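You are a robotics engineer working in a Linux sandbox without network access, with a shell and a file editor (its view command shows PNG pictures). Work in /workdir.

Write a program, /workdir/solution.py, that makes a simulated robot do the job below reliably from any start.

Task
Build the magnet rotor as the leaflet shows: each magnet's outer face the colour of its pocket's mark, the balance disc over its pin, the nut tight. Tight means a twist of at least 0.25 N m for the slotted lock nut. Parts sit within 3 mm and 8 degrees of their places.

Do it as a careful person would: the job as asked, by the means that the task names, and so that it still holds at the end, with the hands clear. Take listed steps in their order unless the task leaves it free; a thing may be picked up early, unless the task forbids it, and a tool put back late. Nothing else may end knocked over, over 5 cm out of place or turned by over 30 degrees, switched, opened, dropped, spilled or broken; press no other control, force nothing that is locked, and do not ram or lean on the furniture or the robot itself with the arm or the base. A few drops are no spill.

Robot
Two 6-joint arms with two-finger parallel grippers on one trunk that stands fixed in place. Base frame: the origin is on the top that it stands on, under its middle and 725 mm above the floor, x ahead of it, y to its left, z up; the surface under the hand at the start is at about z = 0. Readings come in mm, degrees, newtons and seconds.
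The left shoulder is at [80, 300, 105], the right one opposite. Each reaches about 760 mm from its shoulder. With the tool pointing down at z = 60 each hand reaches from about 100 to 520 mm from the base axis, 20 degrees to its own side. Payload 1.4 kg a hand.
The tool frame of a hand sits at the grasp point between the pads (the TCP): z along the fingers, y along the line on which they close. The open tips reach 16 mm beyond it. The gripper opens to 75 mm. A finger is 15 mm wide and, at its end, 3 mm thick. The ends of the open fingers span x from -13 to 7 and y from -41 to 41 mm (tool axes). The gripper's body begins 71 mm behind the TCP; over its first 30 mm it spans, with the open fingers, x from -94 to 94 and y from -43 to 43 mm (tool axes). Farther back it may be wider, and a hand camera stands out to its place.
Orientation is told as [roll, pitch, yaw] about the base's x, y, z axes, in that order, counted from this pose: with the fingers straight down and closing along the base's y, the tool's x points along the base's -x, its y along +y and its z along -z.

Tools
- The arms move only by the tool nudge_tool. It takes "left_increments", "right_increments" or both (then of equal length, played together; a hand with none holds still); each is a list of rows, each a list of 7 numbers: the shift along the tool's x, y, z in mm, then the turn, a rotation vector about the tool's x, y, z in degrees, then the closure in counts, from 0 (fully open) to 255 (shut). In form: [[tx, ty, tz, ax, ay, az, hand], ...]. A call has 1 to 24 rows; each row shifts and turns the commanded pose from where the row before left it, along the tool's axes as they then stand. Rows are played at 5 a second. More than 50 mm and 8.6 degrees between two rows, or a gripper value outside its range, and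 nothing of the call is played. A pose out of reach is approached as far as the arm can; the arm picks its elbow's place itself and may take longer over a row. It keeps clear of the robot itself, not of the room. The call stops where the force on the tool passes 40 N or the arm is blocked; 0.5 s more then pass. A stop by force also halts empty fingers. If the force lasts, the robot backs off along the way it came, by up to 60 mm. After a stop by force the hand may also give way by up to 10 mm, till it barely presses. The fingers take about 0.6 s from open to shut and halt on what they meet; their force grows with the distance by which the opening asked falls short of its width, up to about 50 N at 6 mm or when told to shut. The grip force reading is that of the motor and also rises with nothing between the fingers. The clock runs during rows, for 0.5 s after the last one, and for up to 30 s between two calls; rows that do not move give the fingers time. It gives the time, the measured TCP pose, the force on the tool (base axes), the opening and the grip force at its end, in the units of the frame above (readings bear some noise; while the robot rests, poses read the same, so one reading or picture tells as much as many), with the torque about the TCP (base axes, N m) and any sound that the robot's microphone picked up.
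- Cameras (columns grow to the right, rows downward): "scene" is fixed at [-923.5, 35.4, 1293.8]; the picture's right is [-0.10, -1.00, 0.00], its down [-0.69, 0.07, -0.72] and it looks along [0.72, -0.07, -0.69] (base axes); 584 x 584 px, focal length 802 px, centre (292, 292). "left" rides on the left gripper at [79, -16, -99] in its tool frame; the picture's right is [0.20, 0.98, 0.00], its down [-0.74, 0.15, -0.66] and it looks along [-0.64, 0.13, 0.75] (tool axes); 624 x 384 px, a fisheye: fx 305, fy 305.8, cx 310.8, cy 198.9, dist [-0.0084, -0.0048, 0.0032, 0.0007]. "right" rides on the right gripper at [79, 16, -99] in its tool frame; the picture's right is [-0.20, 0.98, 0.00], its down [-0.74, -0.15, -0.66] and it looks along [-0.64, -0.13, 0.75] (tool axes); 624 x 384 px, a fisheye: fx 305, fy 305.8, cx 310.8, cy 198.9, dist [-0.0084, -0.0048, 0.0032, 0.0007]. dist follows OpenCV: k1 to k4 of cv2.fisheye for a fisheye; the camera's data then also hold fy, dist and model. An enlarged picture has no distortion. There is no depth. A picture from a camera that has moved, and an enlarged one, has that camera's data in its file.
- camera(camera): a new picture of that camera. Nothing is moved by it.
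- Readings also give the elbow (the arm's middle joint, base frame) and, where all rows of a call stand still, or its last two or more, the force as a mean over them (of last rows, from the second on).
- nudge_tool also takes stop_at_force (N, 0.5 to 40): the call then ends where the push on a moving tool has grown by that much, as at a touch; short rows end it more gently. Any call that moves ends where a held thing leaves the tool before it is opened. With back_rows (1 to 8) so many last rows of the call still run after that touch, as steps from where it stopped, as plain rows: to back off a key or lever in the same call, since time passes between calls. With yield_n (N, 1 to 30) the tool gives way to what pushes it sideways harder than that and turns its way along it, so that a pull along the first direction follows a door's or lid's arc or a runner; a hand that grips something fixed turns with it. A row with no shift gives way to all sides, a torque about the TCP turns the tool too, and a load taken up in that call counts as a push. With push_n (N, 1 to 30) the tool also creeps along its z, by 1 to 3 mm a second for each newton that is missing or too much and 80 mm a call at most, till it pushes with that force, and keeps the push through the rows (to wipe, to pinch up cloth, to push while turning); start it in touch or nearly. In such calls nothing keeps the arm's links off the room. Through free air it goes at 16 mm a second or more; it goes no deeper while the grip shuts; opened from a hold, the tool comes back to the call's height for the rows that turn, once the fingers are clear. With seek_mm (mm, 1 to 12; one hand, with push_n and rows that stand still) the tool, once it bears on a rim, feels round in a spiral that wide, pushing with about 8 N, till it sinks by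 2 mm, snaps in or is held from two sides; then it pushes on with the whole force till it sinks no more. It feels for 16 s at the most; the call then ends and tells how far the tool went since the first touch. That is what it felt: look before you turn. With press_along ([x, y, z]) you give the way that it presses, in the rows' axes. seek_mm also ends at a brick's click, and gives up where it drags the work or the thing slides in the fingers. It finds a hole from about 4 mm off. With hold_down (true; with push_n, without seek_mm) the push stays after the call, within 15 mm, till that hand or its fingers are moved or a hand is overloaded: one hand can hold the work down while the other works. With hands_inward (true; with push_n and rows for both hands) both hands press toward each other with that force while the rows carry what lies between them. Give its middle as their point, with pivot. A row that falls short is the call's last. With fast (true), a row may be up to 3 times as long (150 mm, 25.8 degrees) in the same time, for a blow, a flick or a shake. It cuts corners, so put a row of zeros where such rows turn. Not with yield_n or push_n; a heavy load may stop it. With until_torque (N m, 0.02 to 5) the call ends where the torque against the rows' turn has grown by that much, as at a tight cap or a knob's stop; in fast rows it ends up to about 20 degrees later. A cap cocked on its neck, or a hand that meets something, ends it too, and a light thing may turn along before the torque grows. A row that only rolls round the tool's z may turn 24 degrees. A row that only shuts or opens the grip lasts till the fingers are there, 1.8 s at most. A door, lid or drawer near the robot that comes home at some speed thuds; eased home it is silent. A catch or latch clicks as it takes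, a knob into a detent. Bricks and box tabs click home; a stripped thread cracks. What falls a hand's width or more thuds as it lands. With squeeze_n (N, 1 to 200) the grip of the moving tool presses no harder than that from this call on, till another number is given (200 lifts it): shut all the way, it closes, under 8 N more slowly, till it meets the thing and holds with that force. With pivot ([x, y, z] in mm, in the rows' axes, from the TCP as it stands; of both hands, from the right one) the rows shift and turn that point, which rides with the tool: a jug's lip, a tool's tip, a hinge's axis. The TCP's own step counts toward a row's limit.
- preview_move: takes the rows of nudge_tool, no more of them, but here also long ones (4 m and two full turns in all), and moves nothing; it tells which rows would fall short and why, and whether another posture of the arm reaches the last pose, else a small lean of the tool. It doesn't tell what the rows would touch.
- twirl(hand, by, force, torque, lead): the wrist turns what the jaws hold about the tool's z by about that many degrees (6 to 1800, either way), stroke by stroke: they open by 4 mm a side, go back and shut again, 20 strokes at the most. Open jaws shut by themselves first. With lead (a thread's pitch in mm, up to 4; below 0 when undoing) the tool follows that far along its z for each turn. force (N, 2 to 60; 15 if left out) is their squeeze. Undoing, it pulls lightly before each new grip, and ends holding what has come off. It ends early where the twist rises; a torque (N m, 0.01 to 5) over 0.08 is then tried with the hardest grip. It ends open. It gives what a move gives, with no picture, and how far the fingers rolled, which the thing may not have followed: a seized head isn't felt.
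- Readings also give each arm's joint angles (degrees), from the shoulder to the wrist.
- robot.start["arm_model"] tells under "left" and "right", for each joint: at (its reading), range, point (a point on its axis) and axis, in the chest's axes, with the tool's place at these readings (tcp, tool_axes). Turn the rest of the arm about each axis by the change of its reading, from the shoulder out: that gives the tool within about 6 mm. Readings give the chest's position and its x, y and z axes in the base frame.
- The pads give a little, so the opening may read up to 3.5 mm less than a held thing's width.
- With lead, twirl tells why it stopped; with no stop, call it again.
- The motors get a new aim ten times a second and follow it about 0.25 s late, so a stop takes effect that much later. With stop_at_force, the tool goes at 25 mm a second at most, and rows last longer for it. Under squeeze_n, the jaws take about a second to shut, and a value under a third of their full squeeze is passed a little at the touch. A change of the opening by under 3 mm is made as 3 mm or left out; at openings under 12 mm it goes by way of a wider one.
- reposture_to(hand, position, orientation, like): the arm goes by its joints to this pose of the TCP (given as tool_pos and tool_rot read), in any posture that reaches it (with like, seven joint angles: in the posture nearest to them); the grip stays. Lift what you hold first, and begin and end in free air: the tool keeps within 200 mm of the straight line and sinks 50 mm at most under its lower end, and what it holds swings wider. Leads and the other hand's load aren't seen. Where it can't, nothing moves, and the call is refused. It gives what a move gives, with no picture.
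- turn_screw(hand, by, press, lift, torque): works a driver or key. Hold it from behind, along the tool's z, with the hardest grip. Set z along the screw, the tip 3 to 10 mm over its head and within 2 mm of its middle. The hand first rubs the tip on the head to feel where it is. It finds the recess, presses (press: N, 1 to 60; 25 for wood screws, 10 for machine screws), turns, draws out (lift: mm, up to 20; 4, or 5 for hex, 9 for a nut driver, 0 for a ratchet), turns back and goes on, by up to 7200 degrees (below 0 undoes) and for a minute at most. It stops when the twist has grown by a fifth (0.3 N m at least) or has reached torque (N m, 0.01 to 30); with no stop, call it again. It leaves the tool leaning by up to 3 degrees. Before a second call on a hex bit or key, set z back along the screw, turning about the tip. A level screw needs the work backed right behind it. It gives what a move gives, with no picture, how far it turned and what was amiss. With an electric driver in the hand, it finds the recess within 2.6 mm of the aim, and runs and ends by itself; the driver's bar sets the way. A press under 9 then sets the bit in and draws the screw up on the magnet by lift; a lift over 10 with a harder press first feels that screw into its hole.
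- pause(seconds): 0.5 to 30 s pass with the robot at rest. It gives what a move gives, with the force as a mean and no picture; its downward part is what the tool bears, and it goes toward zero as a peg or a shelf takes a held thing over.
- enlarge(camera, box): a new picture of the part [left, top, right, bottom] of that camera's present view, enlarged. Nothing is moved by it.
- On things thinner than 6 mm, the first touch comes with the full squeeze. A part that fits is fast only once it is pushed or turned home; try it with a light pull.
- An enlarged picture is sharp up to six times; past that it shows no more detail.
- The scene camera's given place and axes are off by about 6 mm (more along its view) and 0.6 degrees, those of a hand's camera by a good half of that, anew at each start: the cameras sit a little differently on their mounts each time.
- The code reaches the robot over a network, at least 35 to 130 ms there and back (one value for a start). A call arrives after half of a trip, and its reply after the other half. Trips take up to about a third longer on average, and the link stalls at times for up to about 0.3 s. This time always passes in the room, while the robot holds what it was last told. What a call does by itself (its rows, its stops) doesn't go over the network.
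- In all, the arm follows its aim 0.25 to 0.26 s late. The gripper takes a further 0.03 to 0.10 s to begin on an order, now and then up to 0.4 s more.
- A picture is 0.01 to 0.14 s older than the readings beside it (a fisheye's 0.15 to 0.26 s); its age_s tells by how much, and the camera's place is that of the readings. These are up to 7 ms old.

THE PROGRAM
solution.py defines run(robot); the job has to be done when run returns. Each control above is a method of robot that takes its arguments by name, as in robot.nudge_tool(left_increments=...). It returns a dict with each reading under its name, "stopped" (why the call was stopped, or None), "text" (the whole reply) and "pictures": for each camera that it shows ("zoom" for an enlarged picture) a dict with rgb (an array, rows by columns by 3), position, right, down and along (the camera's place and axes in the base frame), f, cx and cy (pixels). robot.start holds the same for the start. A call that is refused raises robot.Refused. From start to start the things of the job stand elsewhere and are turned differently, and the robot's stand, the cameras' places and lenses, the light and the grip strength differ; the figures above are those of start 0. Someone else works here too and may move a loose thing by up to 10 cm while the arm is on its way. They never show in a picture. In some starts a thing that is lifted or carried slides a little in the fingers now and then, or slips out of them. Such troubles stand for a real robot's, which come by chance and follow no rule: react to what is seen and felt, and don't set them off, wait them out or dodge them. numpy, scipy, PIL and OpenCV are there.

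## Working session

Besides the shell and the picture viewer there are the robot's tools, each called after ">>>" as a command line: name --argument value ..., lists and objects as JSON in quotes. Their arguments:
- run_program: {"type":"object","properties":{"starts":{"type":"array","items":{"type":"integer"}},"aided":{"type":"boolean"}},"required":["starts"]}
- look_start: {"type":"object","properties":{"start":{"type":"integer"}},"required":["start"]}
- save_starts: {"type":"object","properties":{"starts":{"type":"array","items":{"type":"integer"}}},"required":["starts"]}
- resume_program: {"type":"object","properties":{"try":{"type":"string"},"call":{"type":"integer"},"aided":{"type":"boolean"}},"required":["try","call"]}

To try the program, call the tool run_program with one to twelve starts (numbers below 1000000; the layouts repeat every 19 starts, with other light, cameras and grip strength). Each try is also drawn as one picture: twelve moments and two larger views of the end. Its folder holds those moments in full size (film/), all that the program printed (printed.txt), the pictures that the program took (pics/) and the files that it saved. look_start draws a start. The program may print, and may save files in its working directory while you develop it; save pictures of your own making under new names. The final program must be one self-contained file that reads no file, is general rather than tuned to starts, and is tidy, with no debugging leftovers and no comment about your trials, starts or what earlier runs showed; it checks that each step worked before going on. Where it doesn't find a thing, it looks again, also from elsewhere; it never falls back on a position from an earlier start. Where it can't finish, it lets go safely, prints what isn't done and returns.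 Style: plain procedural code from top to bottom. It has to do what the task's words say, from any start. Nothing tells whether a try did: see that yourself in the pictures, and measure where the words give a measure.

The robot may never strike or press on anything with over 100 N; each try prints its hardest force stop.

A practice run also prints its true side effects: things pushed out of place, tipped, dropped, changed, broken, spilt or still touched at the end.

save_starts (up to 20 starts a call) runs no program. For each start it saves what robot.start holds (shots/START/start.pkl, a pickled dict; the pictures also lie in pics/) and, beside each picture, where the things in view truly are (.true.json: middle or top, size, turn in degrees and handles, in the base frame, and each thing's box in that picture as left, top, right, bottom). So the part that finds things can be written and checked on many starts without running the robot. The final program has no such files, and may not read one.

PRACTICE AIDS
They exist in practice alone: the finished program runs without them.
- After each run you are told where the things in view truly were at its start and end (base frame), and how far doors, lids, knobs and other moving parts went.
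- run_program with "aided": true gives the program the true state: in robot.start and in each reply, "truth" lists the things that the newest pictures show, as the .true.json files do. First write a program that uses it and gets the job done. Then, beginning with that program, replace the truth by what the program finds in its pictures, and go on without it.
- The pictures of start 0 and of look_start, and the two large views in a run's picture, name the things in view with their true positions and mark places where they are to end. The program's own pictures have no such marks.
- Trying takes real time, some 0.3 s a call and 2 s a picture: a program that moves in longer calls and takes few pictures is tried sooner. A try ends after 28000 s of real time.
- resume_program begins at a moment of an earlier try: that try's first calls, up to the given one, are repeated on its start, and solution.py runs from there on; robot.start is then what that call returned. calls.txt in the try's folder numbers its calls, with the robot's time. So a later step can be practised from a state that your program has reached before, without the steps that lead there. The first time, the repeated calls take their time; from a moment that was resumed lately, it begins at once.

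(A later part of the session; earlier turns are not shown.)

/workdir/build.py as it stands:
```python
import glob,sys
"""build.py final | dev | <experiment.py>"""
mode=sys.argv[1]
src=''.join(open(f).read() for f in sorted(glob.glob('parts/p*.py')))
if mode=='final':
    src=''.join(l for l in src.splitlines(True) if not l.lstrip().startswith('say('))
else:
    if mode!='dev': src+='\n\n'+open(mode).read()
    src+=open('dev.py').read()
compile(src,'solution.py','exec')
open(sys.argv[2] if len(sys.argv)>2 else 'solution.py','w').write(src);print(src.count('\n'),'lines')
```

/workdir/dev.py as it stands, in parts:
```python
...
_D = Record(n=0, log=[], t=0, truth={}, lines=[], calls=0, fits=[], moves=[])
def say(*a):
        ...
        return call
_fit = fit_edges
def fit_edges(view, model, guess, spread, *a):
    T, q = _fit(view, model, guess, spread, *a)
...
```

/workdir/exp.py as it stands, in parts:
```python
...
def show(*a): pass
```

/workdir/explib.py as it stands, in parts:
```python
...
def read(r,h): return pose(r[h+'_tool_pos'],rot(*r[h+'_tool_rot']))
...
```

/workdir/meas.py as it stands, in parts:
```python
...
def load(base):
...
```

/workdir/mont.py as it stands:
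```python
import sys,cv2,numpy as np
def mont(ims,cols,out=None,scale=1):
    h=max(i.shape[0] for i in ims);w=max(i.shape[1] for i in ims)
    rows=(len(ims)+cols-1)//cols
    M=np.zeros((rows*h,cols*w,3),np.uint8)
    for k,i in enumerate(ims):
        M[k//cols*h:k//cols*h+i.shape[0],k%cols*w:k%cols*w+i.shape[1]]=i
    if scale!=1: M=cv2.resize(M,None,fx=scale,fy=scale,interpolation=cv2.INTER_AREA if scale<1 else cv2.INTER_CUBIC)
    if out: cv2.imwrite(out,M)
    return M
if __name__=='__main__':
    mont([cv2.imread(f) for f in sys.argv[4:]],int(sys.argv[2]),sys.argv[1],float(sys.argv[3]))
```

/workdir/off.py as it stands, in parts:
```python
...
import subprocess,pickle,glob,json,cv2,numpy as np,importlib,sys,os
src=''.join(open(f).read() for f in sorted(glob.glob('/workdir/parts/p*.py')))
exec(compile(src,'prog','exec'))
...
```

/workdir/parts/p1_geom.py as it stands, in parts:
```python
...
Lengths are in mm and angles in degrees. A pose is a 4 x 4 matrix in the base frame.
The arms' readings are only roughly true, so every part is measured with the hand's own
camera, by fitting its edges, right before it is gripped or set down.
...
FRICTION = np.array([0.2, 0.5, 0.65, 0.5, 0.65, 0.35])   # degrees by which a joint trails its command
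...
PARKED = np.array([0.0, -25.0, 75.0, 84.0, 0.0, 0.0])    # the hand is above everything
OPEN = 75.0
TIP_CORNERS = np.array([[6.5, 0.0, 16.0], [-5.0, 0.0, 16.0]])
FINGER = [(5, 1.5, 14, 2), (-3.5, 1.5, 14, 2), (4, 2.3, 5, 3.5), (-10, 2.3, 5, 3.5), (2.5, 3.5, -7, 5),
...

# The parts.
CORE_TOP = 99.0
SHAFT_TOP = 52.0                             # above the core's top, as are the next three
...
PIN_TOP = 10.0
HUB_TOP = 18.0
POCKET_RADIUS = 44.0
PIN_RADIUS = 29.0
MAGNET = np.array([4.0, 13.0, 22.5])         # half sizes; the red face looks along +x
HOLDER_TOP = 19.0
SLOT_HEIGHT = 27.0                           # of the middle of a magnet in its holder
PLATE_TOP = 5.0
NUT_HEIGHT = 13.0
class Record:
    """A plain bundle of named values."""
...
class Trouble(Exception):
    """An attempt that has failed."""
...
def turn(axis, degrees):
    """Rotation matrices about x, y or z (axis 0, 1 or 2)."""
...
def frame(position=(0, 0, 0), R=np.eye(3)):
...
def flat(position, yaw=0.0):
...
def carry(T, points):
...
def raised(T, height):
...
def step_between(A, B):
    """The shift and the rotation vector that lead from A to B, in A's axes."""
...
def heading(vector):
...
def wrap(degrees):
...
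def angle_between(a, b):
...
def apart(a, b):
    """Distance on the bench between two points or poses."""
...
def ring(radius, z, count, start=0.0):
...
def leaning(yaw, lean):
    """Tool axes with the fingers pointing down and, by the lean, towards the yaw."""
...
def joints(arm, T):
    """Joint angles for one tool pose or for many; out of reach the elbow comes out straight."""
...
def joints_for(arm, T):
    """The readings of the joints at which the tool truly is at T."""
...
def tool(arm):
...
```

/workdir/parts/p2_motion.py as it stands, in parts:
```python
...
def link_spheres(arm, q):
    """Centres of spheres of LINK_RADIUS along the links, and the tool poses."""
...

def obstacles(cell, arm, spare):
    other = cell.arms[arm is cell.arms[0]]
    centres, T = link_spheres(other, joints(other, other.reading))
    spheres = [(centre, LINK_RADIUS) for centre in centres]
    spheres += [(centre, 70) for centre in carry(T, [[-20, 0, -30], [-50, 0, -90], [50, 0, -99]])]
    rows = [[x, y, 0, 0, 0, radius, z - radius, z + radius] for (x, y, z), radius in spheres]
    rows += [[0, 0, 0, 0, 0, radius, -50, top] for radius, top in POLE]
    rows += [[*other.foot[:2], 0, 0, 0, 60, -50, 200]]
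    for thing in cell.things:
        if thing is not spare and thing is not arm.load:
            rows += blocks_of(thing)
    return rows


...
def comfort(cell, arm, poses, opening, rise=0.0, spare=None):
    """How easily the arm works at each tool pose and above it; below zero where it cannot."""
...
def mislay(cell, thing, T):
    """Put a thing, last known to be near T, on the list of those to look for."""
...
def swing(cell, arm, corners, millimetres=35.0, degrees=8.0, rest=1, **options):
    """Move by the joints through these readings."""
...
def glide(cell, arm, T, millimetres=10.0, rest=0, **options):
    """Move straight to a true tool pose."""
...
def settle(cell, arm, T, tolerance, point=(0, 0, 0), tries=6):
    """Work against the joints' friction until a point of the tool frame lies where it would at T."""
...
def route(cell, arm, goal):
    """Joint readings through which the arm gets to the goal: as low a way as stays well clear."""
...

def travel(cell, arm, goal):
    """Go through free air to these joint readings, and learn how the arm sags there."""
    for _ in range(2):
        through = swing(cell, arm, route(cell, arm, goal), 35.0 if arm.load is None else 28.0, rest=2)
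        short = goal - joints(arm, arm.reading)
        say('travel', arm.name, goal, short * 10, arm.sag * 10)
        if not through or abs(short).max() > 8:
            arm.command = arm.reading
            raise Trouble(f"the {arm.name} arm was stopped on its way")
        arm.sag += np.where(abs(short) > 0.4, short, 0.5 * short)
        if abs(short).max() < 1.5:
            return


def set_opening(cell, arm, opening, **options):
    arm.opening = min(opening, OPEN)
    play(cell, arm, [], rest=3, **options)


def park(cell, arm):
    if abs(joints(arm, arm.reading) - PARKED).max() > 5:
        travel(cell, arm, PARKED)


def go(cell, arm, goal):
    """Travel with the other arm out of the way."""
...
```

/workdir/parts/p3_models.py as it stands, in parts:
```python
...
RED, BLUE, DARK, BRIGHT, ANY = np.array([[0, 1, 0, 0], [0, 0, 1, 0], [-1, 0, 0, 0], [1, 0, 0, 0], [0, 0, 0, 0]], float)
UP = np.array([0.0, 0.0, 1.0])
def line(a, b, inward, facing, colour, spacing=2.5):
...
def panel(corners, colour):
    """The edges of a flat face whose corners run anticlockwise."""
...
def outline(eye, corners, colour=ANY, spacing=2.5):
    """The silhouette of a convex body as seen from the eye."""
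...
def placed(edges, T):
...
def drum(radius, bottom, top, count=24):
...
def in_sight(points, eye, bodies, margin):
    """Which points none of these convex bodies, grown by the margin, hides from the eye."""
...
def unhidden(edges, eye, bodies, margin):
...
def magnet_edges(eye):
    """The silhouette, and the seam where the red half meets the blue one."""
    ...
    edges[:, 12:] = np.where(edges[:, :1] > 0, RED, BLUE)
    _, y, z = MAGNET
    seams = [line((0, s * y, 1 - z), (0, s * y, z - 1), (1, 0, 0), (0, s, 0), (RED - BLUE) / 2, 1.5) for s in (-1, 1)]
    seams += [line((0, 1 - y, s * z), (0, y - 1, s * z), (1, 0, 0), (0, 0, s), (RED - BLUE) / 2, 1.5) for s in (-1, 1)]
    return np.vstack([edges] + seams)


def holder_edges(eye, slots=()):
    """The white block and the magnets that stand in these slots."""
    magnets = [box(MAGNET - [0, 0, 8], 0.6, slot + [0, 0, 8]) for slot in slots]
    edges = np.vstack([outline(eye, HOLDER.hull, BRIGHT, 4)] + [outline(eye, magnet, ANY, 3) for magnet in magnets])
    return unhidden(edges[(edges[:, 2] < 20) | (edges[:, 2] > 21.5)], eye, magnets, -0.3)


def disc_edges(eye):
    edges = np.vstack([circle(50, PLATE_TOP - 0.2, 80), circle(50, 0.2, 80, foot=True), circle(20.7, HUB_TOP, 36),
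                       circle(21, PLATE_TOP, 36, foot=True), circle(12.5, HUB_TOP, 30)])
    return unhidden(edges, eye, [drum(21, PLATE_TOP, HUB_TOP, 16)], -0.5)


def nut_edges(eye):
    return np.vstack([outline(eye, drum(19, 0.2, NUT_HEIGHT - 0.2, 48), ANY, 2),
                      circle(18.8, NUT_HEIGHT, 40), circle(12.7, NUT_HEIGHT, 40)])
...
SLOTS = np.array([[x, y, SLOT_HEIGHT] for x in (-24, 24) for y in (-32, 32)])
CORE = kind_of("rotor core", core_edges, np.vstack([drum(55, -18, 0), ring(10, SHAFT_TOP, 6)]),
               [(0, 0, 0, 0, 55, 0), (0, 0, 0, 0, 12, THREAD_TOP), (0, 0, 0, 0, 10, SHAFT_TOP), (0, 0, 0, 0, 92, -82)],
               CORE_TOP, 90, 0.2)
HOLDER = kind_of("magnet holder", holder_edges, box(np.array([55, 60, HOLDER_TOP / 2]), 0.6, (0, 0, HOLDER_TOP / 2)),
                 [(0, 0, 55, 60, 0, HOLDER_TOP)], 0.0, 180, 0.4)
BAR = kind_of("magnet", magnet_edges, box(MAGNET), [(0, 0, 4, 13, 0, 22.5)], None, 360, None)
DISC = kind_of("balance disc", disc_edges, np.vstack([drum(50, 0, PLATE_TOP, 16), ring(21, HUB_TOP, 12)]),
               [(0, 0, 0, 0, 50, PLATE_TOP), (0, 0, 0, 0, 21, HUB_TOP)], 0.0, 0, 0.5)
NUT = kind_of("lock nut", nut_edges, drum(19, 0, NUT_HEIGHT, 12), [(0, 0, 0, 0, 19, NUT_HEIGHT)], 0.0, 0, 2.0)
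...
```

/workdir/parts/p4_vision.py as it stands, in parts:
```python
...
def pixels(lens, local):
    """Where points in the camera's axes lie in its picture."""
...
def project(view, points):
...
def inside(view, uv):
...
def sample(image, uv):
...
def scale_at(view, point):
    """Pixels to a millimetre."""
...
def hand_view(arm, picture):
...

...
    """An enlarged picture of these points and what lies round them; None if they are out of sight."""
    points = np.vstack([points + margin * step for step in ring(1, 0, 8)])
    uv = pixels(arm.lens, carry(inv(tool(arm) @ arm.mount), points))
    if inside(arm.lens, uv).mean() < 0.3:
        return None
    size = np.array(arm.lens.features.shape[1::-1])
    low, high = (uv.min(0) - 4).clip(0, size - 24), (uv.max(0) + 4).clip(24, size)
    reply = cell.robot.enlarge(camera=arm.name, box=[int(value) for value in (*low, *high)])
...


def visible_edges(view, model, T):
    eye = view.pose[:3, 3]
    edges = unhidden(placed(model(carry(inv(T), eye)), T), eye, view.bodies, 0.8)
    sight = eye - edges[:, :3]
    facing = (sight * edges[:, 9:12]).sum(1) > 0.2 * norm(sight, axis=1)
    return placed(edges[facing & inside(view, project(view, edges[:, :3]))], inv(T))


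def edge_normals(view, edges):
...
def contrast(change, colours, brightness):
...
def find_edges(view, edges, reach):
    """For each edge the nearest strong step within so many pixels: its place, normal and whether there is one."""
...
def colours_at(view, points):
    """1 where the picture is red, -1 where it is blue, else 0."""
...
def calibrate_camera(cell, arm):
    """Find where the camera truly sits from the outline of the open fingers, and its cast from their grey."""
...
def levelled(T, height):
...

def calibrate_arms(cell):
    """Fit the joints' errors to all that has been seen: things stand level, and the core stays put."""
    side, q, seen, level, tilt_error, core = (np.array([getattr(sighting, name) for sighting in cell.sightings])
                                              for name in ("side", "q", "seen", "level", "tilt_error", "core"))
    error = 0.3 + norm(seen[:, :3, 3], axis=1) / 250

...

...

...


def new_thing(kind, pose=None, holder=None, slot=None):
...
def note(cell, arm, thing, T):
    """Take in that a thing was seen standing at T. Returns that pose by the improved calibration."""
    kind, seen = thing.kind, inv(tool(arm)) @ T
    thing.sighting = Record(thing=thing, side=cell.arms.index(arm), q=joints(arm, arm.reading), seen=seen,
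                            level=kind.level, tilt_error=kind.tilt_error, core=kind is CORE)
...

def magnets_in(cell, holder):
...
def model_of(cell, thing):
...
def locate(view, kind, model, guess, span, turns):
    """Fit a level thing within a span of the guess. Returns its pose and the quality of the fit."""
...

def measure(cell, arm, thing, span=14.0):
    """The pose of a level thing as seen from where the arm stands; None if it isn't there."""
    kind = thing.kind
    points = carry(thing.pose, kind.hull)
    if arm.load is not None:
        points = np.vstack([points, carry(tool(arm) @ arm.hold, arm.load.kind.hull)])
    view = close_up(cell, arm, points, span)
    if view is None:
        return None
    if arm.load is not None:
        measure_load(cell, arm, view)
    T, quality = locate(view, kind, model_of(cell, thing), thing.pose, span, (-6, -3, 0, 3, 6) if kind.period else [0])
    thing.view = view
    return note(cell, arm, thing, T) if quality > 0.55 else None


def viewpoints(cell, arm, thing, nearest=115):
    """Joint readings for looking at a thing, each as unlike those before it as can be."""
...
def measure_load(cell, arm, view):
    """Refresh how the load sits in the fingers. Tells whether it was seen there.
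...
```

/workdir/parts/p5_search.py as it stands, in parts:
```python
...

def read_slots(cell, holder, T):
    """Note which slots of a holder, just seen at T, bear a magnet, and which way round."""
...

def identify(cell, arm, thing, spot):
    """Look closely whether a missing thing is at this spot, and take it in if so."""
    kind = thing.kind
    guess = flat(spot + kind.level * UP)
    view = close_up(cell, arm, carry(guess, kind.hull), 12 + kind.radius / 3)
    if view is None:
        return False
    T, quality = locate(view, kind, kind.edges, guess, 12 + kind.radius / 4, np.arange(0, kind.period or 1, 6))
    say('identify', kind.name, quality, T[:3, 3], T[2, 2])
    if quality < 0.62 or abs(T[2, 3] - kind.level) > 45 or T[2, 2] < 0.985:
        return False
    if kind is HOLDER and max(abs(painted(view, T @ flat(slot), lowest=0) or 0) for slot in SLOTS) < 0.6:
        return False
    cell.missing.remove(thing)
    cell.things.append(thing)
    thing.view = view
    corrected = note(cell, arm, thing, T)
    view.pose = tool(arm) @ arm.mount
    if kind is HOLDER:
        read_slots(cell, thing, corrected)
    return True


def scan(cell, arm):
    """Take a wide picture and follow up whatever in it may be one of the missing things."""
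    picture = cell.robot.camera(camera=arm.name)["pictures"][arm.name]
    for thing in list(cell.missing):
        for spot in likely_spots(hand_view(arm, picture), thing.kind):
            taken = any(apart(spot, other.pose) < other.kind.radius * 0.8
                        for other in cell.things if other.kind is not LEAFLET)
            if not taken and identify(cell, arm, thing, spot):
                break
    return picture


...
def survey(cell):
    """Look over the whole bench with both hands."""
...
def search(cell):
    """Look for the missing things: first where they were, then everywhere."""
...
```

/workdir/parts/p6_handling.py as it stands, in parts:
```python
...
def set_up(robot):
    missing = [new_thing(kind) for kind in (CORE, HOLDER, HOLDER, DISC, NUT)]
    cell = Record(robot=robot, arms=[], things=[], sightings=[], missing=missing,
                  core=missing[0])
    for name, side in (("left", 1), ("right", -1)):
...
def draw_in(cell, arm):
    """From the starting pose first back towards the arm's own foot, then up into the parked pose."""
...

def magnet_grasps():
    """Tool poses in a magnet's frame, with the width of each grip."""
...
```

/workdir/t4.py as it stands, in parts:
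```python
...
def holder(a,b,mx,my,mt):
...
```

View /workdir/tmp/a.jpg

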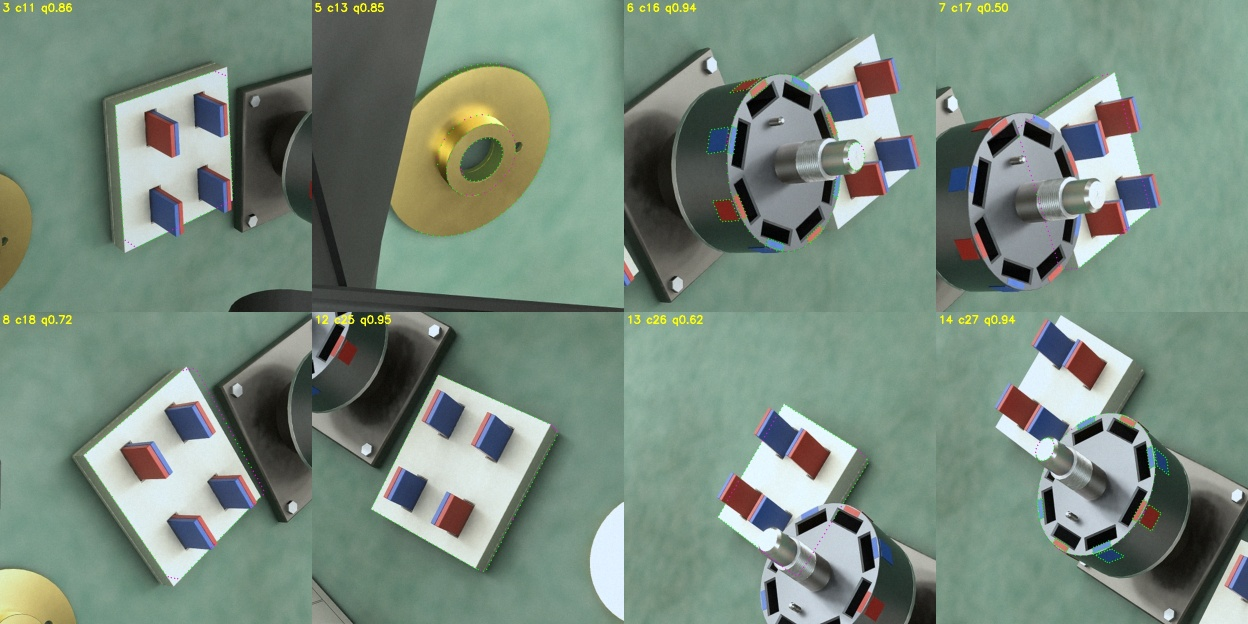

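```bash
cd /workdir && cat > ed.py <<'E'
def sub(f,a,b,n=1):
    f=f if '/' in f or f.endswith('.py') else [g for g in __import__('glob').glob('/workdir/parts/p*.py') if g.split('/')[-1].startswith(f)][0]
    s=open(f).read(); assert a in s,(f,a); open(f,'w').write(s.replace(a,b) if n==0 else s.replace(a,b,n))
def redef(f,name,new):
    """replace a top-level def by new text"""
    import re,glob
    f=[g for g in glob.glob('/workdir/parts/p*.py') if g.split('/')[-1].startswith(f)][0]
    s=open(f).read(); a=s.index('\ndef '+name+'(')+1
    m=re.search(r'\n\n\n(?=\S)',s[a:]); b=a+m.start()+1 if m else len(s)
    open(f,'w').write(s[:a]+new.strip('\n')+'\n'+s[b:] if new.strip() else s[:a-2]+s[b:])
E
python - <<'E'
from ed import *
sub('p1','''MAGNET = np.array([4.0, 13.0, 22.5])         # half sizes; the red face looks along +x
HOLDER_TOP = 19.0
SLOT_HEIGHT = 27.0                           # of the middle of a magnet in its holder
''','''MAGNET = np.array([8.0, 26.0, 45.0])         # the red face looks along +x
HOLDER_TOP = 19.0
SLOT_FLOOR = 4.5
''')
sub('p1','# The parts.','# The parts. Each has its frame in the middle of its underside, the core in that of its top face.')
redef('p3','box','''
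def box(size, bevel=0.0, foot=(0, 0, 0)):
    signs = np.array(list(itertools.product((-1, 1), repeat=3)))
    corners = np.vstack([signs * (np.array(size) / 2 - bevel * (1 - axis)) for axis in np.eye(3)])
    return np.unique(corners, axis=0) + foot + size[2] / 2 * UP
''')
sub('p3','''    _, y, z = MAGNET
    seams = [line((0, s * y, 1 - z), (0, s * y, z - 1), (1, 0, 0), (0, s, 0), (RED - BLUE) / 2, 1.5) for s in (-1, 1)]
    seams += [line((0, 1 - y, s * z), (0, y - 1, s * z), (1, 0, 0), (0, 0, s), (RED - BLUE) / 2, 1.5) for s in (-1, 1)]
''','''    seams = [line((0, 13 * s, 1), (0, 13 * s, 44), (1, 0, 0), (0, s, 0), (RED - BLUE) / 2, 1.5) for s in (-1, 1)]
    seams += [line((0, -12, z), (0, 12, z), (1, 0, 0), s * UP, (RED - BLUE) / 2, 1.5) for s, z in ((-1, 0), (1, 45))]
''')
redef('p3','holder_edges','''
def holder_edges(eye, slots=()):
    """The white block and the magnets that stand in these slots."""
    corners = np.array([(54.7, -59.7, 0), (54.7, 59.7, 0), (-54.7, 59.7, 0), (-54.7, -59.7, 0)])
    parts = [panel(corners + HOLDER_TOP * UP, BRIGHT)[::2]]
    parts += [line(a, b, UP, (a + b) / norm(a + b), ANY, 8) for a, b in zip(corners, np.roll(corners, -1, 0))]
    magnets = [box(MAGNET - 16 * UP, 0.6, slot + 16 * UP) for slot in slots]
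    edges = np.vstack(parts + [outline(eye, magnet, ANY, 3) for magnet in magnets])
    return unhidden(edges[(edges[:, 2] < 20) | (edges[:, 2] > 21.5)], eye, magnets, -0.3)


def pin_edges(eye):
    edges = outline(eye, drum(2.5, 0, PIN_TOP, 12) + [PIN_RADIUS, 0, 0], ANY, 0.8)
    return edges[edges[:, 2] > 0.5]
''')
sub('p3','SLOT_HEIGHT','SLOT_FLOOR')
sub('p3','''box(np.array([55, 60, HOLDER_TOP / 2]), 0.6, (0, 0, HOLDER_TOP / 2)),
                 [(0, 0, 55, 60, 0, HOLDER_TOP)]''','''box((110, 120, HOLDER_TOP)), [(0, 0, 55, 60, 0, HOLDER_TOP)]''')
sub('p3','[(0, 0, 4, 13, 0, 22.5)], None, 360, None)','[(0, 0, 4, 13, 0, 45)], 0.0, 360, 2.0)')
redef('p4','painted','''
def painted(view, T, lowest=1.0):
    """How well a magnet at T bears out the colours: 1 fully, -1 if they are swapped; None if it is hidden."""
    spots = [line((2 * x, -9, 45), (2 * x, 9, 45), UP, UP, ANY) for x in (-1, 1)]
    for x, y in itertools.product((-1, 1), repeat=2):
        spots.append(line((2 * x, 13 * y, lowest), (2 * x, 13 * y, 44.5), UP, (0, y, 0), ANY, 6))
        spots.append(line((4 * x, 6 * y, lowest), (4 * x, 6 * y, 44.5), UP, (x, 0, 0), ANY, 4))
    spots = visible_edges(view, lambda eye: np.vstack(spots), T)
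    if len(spots) < 6:
        return None
    return np.mean(colours_at(view, carry(T, spots[:, :3])) * np.sign(spots[:, 0]))


def hole_turn(view, T):
    """By how much the small hole of a disc at T lies turned from its x axis; None if it doesn't show."""
    angles = np.arange(0, 360, 0.5)
    spots = np.vstack([ring(1.8, PLATE_TOP, 12), ring(4.4, PLATE_TOP, 12)]) + [PIN_RADIUS, 0, 0]
    points = carry(T, spots @ turn(2, -angles))
    uv = project(view, points)
    bodies = view.bodies + [carry(T, drum(21, PLATE_TOP, HUB_TOP))]
    seen = inside(view, uv) & in_sight(points, view.pose[:3, 3], bodies, 0.3)
    values = sample(view.features, uv)
    steps = contrast(values[:, :12] - values[:, 12:], ANY, values[:, 12:, 0])
    score = np.percentile(steps * seen[:, :12] * seen[:, 12:], 30, axis=1)
    near = abs(wrap(angles - angles[score.argmax()])) < 8
    say('hole', score.max(), score[~near].max(), angles[score.argmax()])
    if score.max() < max(0.04, 2 * score[~near].max()):
        return None
    weights = (score - score.max() / 2).clip(0) * near
    return heading(weights @ ring(1, 0, len(angles)))
''')
redef('p4','close_up','''
def close_up(cell, arm, points, margin=0.0):
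    """An enlarged picture of these points and what lies round them; None if they are out of sight."""
    points = np.vstack([points + margin * step for step in ring(1, 0, 8)])
    uv = pixels(arm.lens, carry(inv(tool(arm) @ arm.mount), points))
    if inside(arm.lens, uv).mean() < 0.3:
        return None
    size = np.array(arm.lens.features.shape[1::-1])
    low, high = (uv.min(0) - 4).clip(0, size - 24), (uv.max(0) + 4).clip(24, size)
    reply = cell.robot.enlarge(camera=arm.name, box=[int(value) for value in (*low, *high)])
    return hand_view(arm, reply["pictures"]["zoom"])


def behind_core(cell, view):
    """The same view, for things on the bench that the core may hide."""
    if cell.core not in cell.things:
        return view
    bodies = [carry(cell.core.pose, body) for body in (drum(57, -62, 0, 12), drum(13, 0, SHAFT_TOP, 8))]
    return Record(**{**vars(view), "bodies": view.bodies + bodies})
''')
redef('p4','measure','''
def measure(cell, arm, thing, span=14.0):
    """The pose of a standing thing as seen from where the arm is; None if it isn't there."""
    kind = thing.kind
    points = carry(thing.pose, kind.hull)
    if arm.load is not None:
        points = np.vstack([points, carry(tool(arm) @ arm.hold, arm.load.kind.hull)])
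    view = close_up(cell, arm, points, span)
    if view is None:
        return None
    if arm.load is not None:
        measure_load(cell, arm, view)
    thing.view = view if kind is CORE else behind_core(cell, view)
    turns = (-6, -3, 0, 3, 6) if kind.period else [0]
    T, quality = locate(thing.view, kind, model_of(cell, thing), thing.pose, span, turns)
    return note(cell, arm, thing, T) if quality > 0.55 else None
''')
sub('p4','''    """Take in that a thing was seen standing at T. Returns that pose by the improved calibration."""
    kind, seen = thing.kind, inv(tool(arm)) @ T
''','''    """Take in that a thing's view shows it standing at T. Returns that pose by the improved calibration."""
    kind, seen = thing.kind, inv(tool(arm)) @ T
''')
sub('p4','''    calibrate_arms(cell)
    return tool(arm) @ seen
''','''    calibrate_arms(cell)
    change = tool(arm) @ seen @ inv(T)
    thing.view.pose, thing.view.bodies = change @ thing.view.pose, [carry(change, body) for body in thing.view.bodies]
    return change @ T
''')
redef('p5','read_slots','''
def slot_colours(view, T):
    return [painted(view, T @ flat(slot), 22) for slot in SLOTS]


def read_slots(cell, holder, T):
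    """Note which slots of a holder, just seen at T, bear a magnet, and which way round."""
    say('slots', slot_colours(holder.view, T))
    for slot, colour in zip(SLOTS, slot_colours(holder.view, T)):
        known = [magnet for magnet in magnets_in(cell, holder) if apart(magnet.slot, slot) < 1]
        if colour is not None and abs(colour) > 0.6:
            magnet = known[0] if known else new_thing(BAR, holder=holder)
            magnet.slot = flat(slot, 180 * (colour < 0))
            magnet.pose = holder.pose @ magnet.slot
            cell.things += [] if known else [magnet]
        elif colour is not None and abs(colour) < 0.15 and known:
            cell.things.remove(known[0])
''')
redef('p5','identify','''
def identify(cell, arm, thing, spot):
    """Look closely whether a missing thing is at this spot, and take it in if so."""
    kind = thing.kind
    guess = flat(spot + kind.level * UP)
    view = close_up(cell, arm, carry(guess, kind.hull), 12 + kind.radius / 3)
    if view is None:
        return False
    view = behind_core(cell, view)
    T, quality = locate(view, kind, kind.edges, guess, 12 + kind.radius / 4, np.arange(0, kind.period or 1, 6))
    if kind is HOLDER:
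        fits = [(T, quality), locate(view, kind, kind.edges, T @ flat((0, 0, 0), 90), 8, [0])]
        colours = [norm([colour or 0 for colour in slot_colours(view, T)]) for T, _ in fits]
        T, quality = fits[np.argmax(colours)] if max(colours) > 0.8 else (T, 0)
    say('identify', kind.name, quality, T[:3, 3], T[2, 2])
    if quality < 0.62 or abs(T[2, 3] - kind.level) > 45 or T[2, 2] < 0.985:
        return False
    cell.missing.remove(thing)
    cell.things.append(thing)
    thing.view = view
    read_details(cell, thing, note(cell, arm, thing, T))
    return True


def read_details(cell, thing, T):
    """Read a holder's slots or the disc's hole. Returns the pose, for the disc with x towards the hole."""
    if thing.kind is HOLDER:
        read_slots(cell, thing, T)
    angle = hole_turn(thing.view, T) if thing.kind is DISC else None
    if angle is not None:
        spin = flat((0, 0, 0), angle)
        thing.sighting.seen, thing.pose, T = thing.sighting.seen @ spin, thing.pose @ spin, T @ spin
    return T
''')
sub('p5','go(cell','travel(cell',0)
sub('p5','''        park(cell, arm)
    readings''','''    readings''')
redef('p2','go','')
sub('p2','''    centres, T = link_spheres(other, joints(other, other.reading))
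''','''    centres, T = link_spheres(other, PARKED)
''')
sub('p2','''def obstacles(cell, arm, spare):
''','''def obstacles(cell, arm, spare):
    """Blocks round all that an arm may hit; the other arm is parked whenever this one moves."""
''')
redef('p2','travel','''
def travel(cell, arm, goal):
    """Go through free air to these joint readings, and learn by how much the arm sags there."""
    if goal is not PARKED:
        park(cell, cell.arms[arm is cell.arms[0]])
    for _ in range(2):
        through = swing(cell, arm, route(cell, arm, goal), 35.0 if arm.load is None else 28.0, rest=2)
        trail = joints(arm, arm.command) - joints(arm, arm.reading) - arm.sag
        say('travel', arm.name, goal, trail / FRICTION, arm.sag * 10)
        if not through or abs(trail).max() > 8:
            arm.command = arm.reading
            raise Trouble(f"the {arm.name} arm was stopped on its way")
        arm.lag = np.where(abs(trail) > 0.5 * FRICTION, FRICTION * np.sign(trail), arm.lag)
        excess = trail - trail.clip(-1.3 * FRICTION, 1.3 * FRICTION)
        arm.sag += excess
        if abs(excess).max() < 1:
            return
''')
s=open('parts/p6_handling.py').read()
s=s[:s.index('def magnet_grasps')]
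s=s.replace('''sightings=[], missing=missing,
                  core=missing[0])''','''sightings=[], missing=missing, core=missing[0],
                  chance=np.random.default_rng(0), setbacks=0)''')
s+='''def grasp_of(kind, yaw, lean):
    """A way to grip a thing: the tool's pose in the thing's frame, and the width of the grip."""
    R = leaning(yaw, lean)
    if kind is BAR:
        pose = frame((MAGNET[2] - 7) * UP, R) @ frame((1, 0, -8))
        return Record(pose=pose, width=MAGNET[0] if yaw % 180 else MAGNET[1], lean=lean)
    pose = frame((0, 0, 0), R) @ frame((-0.75, 0, -10))
    floor = PLATE_TOP if kind is DISC else 0
    pose = raised(pose, floor + 2 - carry(pose, TIP_CORNERS)[:, 2].min())
    return Record(pose=pose, width=42.0 if kind is DISC else 38.0, lean=lean)


def grasps_of(kind):
    yaws = range(0, 360, 90 if kind is BAR else 10)
    return [grasp_of(kind, yaw, lean) for yaw in yaws for lean in range(-20, 51, 5)]


def ease(cell, grasps, T, rise, spare=None):
    """For each arm and each grasp, how easily a thing is gripped at T and lifted; zero if it can't be."""
    poses, widths = T @ np.array([grasp.pose for grasp in grasps]), np.array([grasp.width for grasp in grasps])
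    room = np.zeros((2, len(grasps)))
    for (side, arm), width in itertools.product(enumerate(cell.arms), set(widths)):
        room[side, widths == width] = comfort(cell, arm, poses[widths == width], width + 14, rise, spare)
    return np.where(room > 1, room.clip(max=15) + 16 - 0.3 * abs(np.array([grasp.lean for grasp in grasps])), 0)


def sight(cell, arm, thing):
    """The pose of a thing as seen from where the arm is; if it isn't there, it counts as missing."""
    base = thing.holder or thing
    T = measure(cell, arm, base)
    T = measure(cell, arm, base, 35) if T is None else T
    if T is None:
        mislay(cell, base, base.pose)
        raise Trouble(f"the {base.kind.name} is not where it was")
    T = read_details(cell, base, T)
    if thing not in cell.things:
        raise Trouble("the magnet is not in its slot")
    return T if base is thing else T @ thing.slot


def grip(cell, arm, thing, grasp, T):
    """Come down on a thing at T and shut the fingers on it."""
    goal = T @ grasp.pose
    glide(cell, arm, raised(goal, 22))
    glide(cell, arm, goal, rest=1)
    settle(cell, arm, goal, 1.2)
    off = step_between(goal, tool(arm))
    say('grip', off)
    if norm(off[:3]) < 4:
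        set_opening(cell, arm, 0)
    say('width', arm.width)
    if not -3.5 < arm.width - grasp.width < 1.5:
        set_opening(cell, arm, grasp.width + 14)
        glide(cell, arm, raised(goal, HOVER))
        raise Trouble(f"the fingers did not close on the {thing.kind.name}")
    arm.load, arm.grasp, thing.holder, thing.sighting = thing, grasp, None, None
    arm.hold = arm.gripped = frame(-off[:3] * [0.5, 0, 0.7]) @ inv(grasp.pose)


def pick(cell, arm, thing, grasp):
    """Pick a thing up and lift it."""
    arm.opening = grasp.width + 14
    planned = thing.pose
    travel(cell, arm, joints_for(arm, raised(planned @ grasp.pose, HOVER)))
    T = sight(cell, arm, thing)
    if apart(T, planned) > 20 or angle_between(T[:3, 0], planned[:3, 0]) > 12:
        raise Trouble(f"the {thing.kind.name} lies otherwise than thought")
    grip(cell, arm, thing, grasp, T)
    glide(cell, arm, raised(T @ grasp.pose, HOVER), 8, rest=1)


def let_go(cell, arm, rise):
    """Take the pressure off, open the fingers and draw the hand up."""
    glide(cell, arm, tool(arm))
    arm.load.pose, arm.load = tool(arm) @ arm.hold, None
    set_opening(cell, arm, arm.grasp.width + 9)
    if rise:
        glide(cell, arm, raised(tool(arm), rise), rest=2)


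def put_down(cell, arm, T):
    """Set the load on the bench."""
    thing = arm.load
    travel(cell, arm, joints_for(arm, raised(T @ inv(arm.hold), 30)))
    measure_load(cell, arm, close_up(cell, arm, carry(tool(arm) @ arm.hold, thing.kind.hull), 10))
    glide(cell, arm, raised(T @ inv(arm.hold), 5), 8)
    glide(cell, arm, raised(T @ inv(arm.hold), -9), 2.5, rest=1)
    say('put down', step_between(T, tool(arm) @ arm.hold))
    let_go(cell, arm, HOVER)
    thing.pose = levelled(thing.pose, 0)


def sight_core(cell, arm):
    core = measure(cell, arm, cell.core)
    core = measure(cell, arm, cell.core, 30) if core is None else core
    if core is None:
        raise Trouble("the core is out of sight")
    return core


def load_offset(arm, T):
    return step_between(T, tool(arm) @ arm.hold)


def line_up(cell, arm, place):
    """Bring the load by sight to a place in the core's frame. Returns the core's pose as last seen."""
    for _ in range(4):
        core = sight_core(cell, arm)
        off = load_offset(arm, core @ place)
        say('line up', off, step_between(arm.gripped, arm.hold), _seen(arm, place))
        if norm(off[:2]) < 0.7 and abs(off[2]) < 2.5 and norm(off[3:]) < 2:
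            break
        goal = core @ place @ inv(arm.hold)
        if norm(off[:3]) > 3:
            glide(cell, arm, goal, 6, rest=1)
        settle(cell, arm, goal, 0.5, arm.hold[:3, 3])
    return core


def enter(cell, arm, mouth, depth):
    """Lower the load through a mouth, given in the core's frame; where it lands on the rim, aim anew."""
    aim = np.zeros(3)
    for attempt in range(10):
        core = line_up(cell, arm, mouth @ frame(aim + 3.5 * UP))
        glide(cell, arm, core @ mouth @ frame(aim - depth * UP) @ inv(arm.hold), 3.5, rest=1)
        say('enter', attempt, aim, load_offset(arm, core @ mouth))
        if load_offset(arm, core @ mouth)[2] < -depth / 2:
            return core
        core = sight_core(cell, arm)
        off = load_offset(arm, core @ mouth)
        say('blocked', off, _seen(arm, mouth))
        if off[2] < -depth / 2:
            return core
        aim[:2] = (0.7 * aim[:2] - 0.6 * off[:2] + cell.chance.normal(0, 0.15 * attempt, 2)).clip(-2, 2)
        glide(cell, arm, raised(tool(arm), 4 - off[2]), 4, rest=1)
    raise Trouble(f"the {arm.load.kind.name} does not go in")


def pocket(index, height=0.0):
    """A magnet over a pocket, in the core's frame, with the colour of the mark outwards; even pockets are red."""
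    return flat((0, 0, 0), 45 * index) @ flat((POCKET_RADIUS, 0, height), 180 * (index % 2))


def find_pin(cell):
    """Look at the core from several sides. Returns the direction of its pin, which is that of a red pocket."""
    arm = min(cell.arms, key=lambda arm: apart(arm.foot, cell.core.pose))
    shares = {angle: [] for angle in range(0, 360, 90)}
    for count, q in enumerate(viewpoints(cell, arm, cell.core)):
        travel(cell, arm, q)
        core = measure(cell, arm, cell.core, 25)
        for angle in shares if core is not None else ():
            T, view = core @ flat((0, 0, 0), angle), cell.core.view
            edges = placed(unhidden(visible_edges(view, pin_edges, T), carry(inv(T), view.pose[:3, 3]),
                                    [drum(12, 0, SHAFT_TOP)], 1), T)
            if len(edges) > 12:
                shares[angle].append(find_edges(view, edges, 0.7 * scale_at(view, T[:3, 3]))[2].mean())
        means = {angle: np.mean(share or [0]) for angle, share in shares.items()}
        say('pin', shares)
        second, best = sorted(means.values())[2:]
        if count >= 2 and best > second + 0.25:
            break
    return max(means, key=means.get)
'''
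open('parts/p6_handling.py','w').write(s)
sub('p1','OPEN = 75.0','OPEN = 75.0\nHOVER = 45.0')
s=open('dev.py').read()
s=s.replace("_fit = fit_edges\n",'''_NAMES = {'lock nut': 'slotted lock nut', 'magnet': 'rotor magnet'}
def _true(name, near=None):
    T = [t for t in _D.truth if t['name'] == _NAMES.get(name, name)]
    if near is not None: T = sorted(T, key=lambda t: norm(np.array(t['centre']) - near))[:1]
    return [(t['centre'], t['yaw'], t['tilt'], t.get('foot_top_z')) for t in T]
def _seen(arm, place): return _true(arm.load.kind.name, (tool(arm) @ arm.hold)[:3, 3])
_fit = fit_edges
''')
open('dev.py','w').write(s)
E
cat > e4.py <<'E'
def run(robot):
    cell = set_up(robot)
    for arm in cell.arms:
        draw_in(cell, arm); calibrate_camera(cell, arm)
    survey(cell); search(cell)
    pin = find_pin(cell); say('pin', pin + heading(cell.core.pose[:3, 0]))
    disc, nut = ([t for t in cell.things if t.kind is k][0] for k in (DISC, NUT))
    G = grasps_of(DISC)
    for attempt in range(3):
        a = ease(cell, G, disc.pose, HOVER, disc)
        best = (0,)
        for dy in (0, 10, -10, 20, -20, 40, -40, 60, -60, 90, -90, 120, -120, 150, -150, 180):
            b = np.minimum(a, ease(cell, G, cell.core.pose @ flat((0, 0, 0), pin + dy), 62, disc))
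            b = b - abs(dy) * .03 * (b > 0)
            if b.max() > best[0]: best = (b.max(), dy, *np.unravel_index(b.argmax(), b.shape))
        s, dy, side, g = best; arm, g = cell.arms[side], G[g]; say('plan', best, g.lean, heading(disc.pose[:3, 0]))
        try: pick(cell, arm, disc, g); break
        except Trouble as e: say(e)
    say('true', _true('balance disc'))
    place = flat((0, 0, 0), pin + dy)
    travel(cell, arm, joints_for(arm, cell.core.pose @ raised(place, SHAFT_TOP + 12) @ inv(arm.hold)))
    core = enter(cell, arm, raised(place, SHAFT_TOP), 12)
    for z in (36, 30, 24, 18, 12, 6, 0, -5):
        glide(cell, arm, core @ raised(place, z) @ inv(arm.hold), 3, rest=2)
        say('z', z, load_offset(arm, core @ place), _D.log[-1][3][arm.name + '_force'])
        c = measure(cell, arm, cell.core); say('   seen', None if c is None else load_offset(arm, c @ place), _true('balance disc'))
    let_go(cell, arm, HOVER)
    for q in viewpoints(cell, arm, cell.core)[:2]:
        travel(cell, arm, q); c = measure(cell, arm, cell.core); say(_true('balance disc'))
    for arm in cell.arms: park(cell, arm)
E
python build.py e4.py
```

```text
1370 lines
```

>>> run_program --starts '[1]' --aided true

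```text
start 1: the program ran to its end; ended at 187 s after 109 calls; force stops 0; side effects: none; picture: runs/015_start1/film.png
truly, at the start (base frame, mm): rotor magnet middle [156.0, -82.0, 27.0], turned -56.0 degrees; rotor magnet middle [183.0, -122.0, 27.0], turned -56.0 degrees; rotor magnet middle [236.0, -86.0, 27.0], turned -56.0 degrees; rotor magnet middle [456.0, -286.0, 27.0], turned 140.0 degrees; rotor magnet middle [497.0, -236.0, 27.0], turned -40.0 degrees; rotor magnet middle [493.0, -316.0, 27.0], turned -40.0 degrees; rotor magnet middle [534.0, -267.0, 27.0], turned 140.0 degrees; balance disc middle [171.0, 77.0, 9.0], turned 135.0 degrees; magnet holder middle [495.0, -276.0, 10.0], turned -40.0 degrees; rotor core middle [332.0, -163.0, 84.0], turned -45.0 degrees; magnet holder middle [196.0, -84.0, 10.0], turned -56.0 degrees; leaflet middle [517.0, 0.0, 133.0], turned -51.0 degrees
truly, at the end (base frame, mm): rotor magnet middle [156.0, -82.0, 27.0], turned -56.0 degrees; rotor magnet middle [209.0, -46.0, 27.0], turned 124.0 degrees; rotor magnet middle [183.0, -122.0, 27.0], turned -56.0 degrees; rotor magnet middle [236.0, -86.0, 27.0], turned -56.0 degrees; rotor magnet middle [456.0, -286.0, 27.0], turned 140.0 degrees; rotor magnet middle [497.0, -236.0, 27.0], turned -40.0 degrees; rotor magnet middle [493.0, -316.0, 27.0], turned -40.0 degrees; rotor magnet middle [534.0, -267.0, 27.0], turned 140.0 degrees; balance disc middle [332.0, -163.0, 108.0], turned -44.0 degrees; slotted lock nut middle [533.0, -448.0, 7.0], turned 9.0 degrees; rotor core middle [332.0, -163.0, 84.0], turned -45.0 degrees; magnet holder middle [196.0, -84.0, 10.0], turned -56.0 degrees; magnet holder middle [495.0, -276.0, 10.0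], turned -40.0 degrees
```

```bash
cd /workdir; grep -vE '\] (spot|fit|travel|identify) ' runs/015_start1/dev.txt | cut -c1-250; n=$(ls runs/015_start1/fit*.jpg | wc -l); python mont.py tmp/a.jpg 4 0.5 $(for i in 27 26 25 24 21 20 15 14 7 6 2 0; do printf "runs/015_start1/fit%03d.jpg " $((n-i)); done)
```

```text
[33 59] slots [np.float64(-0.7647058823529411), np.float64(-1.0), np.float64(0.8823529411764706), np.float64(-1.0)]
[34 59] hole 0.18 0.01 224.00
[42 79] slots [np.float64(0.90625), np.float64(-0.5384615384615384), np.float64(-0.7941176470588235), np.float64(1.0)]
[52 98] leaflet [516.  -8.   0.] 309 1.00
[54 106] pin {0: [], 90: [np.float64(0.0)], 180: [np.float64(0.0)], 270: [np.float64(0.0)]}
[56 109] pin {0: [np.float64(0.6944444444444444)], 90: [np.float64(0.0), np.float64(0.0)], 180: [np.float64(0.0), np.float64(0.0)], 270: [np.float64(0.0), np.float64(0.2222222222222222)]}
[58 113] pin {0: [np.float64(0.6944444444444444)], 90: [np.float64(0.0), np.float64(0.0), np.float64(0.19444444444444445)], 180: [np.float64(0.0), np.float64(0.0), np.float64(0.0)], 270: [np.float64(0.0), np.float64(0.2222222222222222), np.float64(0.
[58 113] pin 44.39
[58 113] plan (np.float64(28.0), 0, np.int64(1), np.int64(471)) 10 -135.73
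[60 120] hole 0.16 0.09 2.00
[63 124] grip [-0.9  0.6  0.5 -0.   0.  -0.2]
[64 125] width 41.00
[65 128] true [([171.0, 75.0, 40.0], 134.0, 2, [28.0, 51.0])]
[68 135] line up [ 0.9  0.6  4.2  0.9  1.6 -0.3] [-0. -0.  0. -0.  0.  0.] [([330.0, -162.0, 160.0], -44.0, 1, [151.0, 170.0])]
[76 143] line up [-1.6  0.7 -1.3 -1.1 -0.4 -0.2] [-0. -0.  0. -0.  0.  0.] [([329.0, -164.0, 154.0], -44.0, 2, [143.0, 165.0])]
[83 149] line up [-0.  -0.2 -2.   1.   1.1  0.1] [-0. -0.  0. -0.  0.  0.] [([330.0, -163.0, 154.0], -44.0, 0, [145.0, 164.0])]
[84 152] enter 0 [0. 0. 0.] [  0.9  -0.3 -20.4   0.3   1.   -0.3]
[85 154] z 36 [ 0.8 -0.1 26.8  0.1  1.2 -0.1] [4.0, 2.0, -3.2]
[86 154]    seen [ 0.5 -1.1 27.  -0.4  0.3 -0.4] [([332.0, -163.0, 128.0], -44.0, 1, [117.0, 138.0])]
[87 157] z 30 [ 1.2 -0.1 22.3  0.4  1.   0.1] [5.0, 2.2, -0.8]
[88 157]    seen [ 0.9 -0.8 22.4 -0.3  0.2 -0. ] [([332.0, -163.0, 123.0], -44.0, 1, [113.0, 133.0])]
[89 159] z 24 [ 1.5  0.5 15.3  0.4  0.9  0.1] [5.6, 2.9, -2.5]
[90 159]    seen [ 1.2 -0.9 14.9 -0.1  0.2  0. ] [([332.0, -162.0, 116.0], -44.0, 1, [106.0, 126.0])]
[91 161] z 18 [ 1.6 -0.1 13.4  0.1  0.3  0.1] [4.2, 1.5, 0.3]
[92 161]    seen [ 1.1 -1.  13.4 -0.3 -0.2  0.1] [([332.0, -163.0, 114.0], -44.0, 1, [103.0, 125.0])]
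[93 163] z 12 [ 1.6 -0.3  8.7 -0.   0.1 -0. ] [5.2, 2.3, 1.4]
[94 163]    seen [ 1.2 -1.3  8.3 -0.4 -0.4  0.1] [([332.0, -163.0, 109.0], -44.0, 1, [98.0, 120.0])]
[95 165] z 6 [ 1.9 -0.4  7.5 -0.2 -0.3  0.1] [6.3, 3.5, 5.8]
[96 165]    seen [ 1.4 -1.5  7.3 -0.6 -0.9  0.2] [([332.0, -163.0, 108.0], -44.0, 0, [99.0, 118.0])]
[97 167] z 0 [ 2.  -0.6  7.4 -0.5 -1.   0.1] [5.8, 1.9, 7.7]
[98 167]    seen [ 1.5 -1.6  7.5 -0.8 -1.5  0.2] [([332.0, -163.0, 108.0], -44.0, 0, [99.0, 118.0])]
[99 170] z -5 [ 2.3 -1.2  6.2 -0.7 -1.   0.1] [2.3, 2.2, 12.0]
[100 170]    seen [ 1.6 -1.7  7.  -1.1 -1.5  0.3] [([332.0, -163.0, 108.0], -44.0, 0, [99.0, 117.0])]
[105 178] [([332.0, -163.0, 108.0], -44.0, 0, [99.0, 117.0])]
[107 181] [([332.0, -163.0, 108.0], -44.0, 0, [99.0, 117.0])]
```

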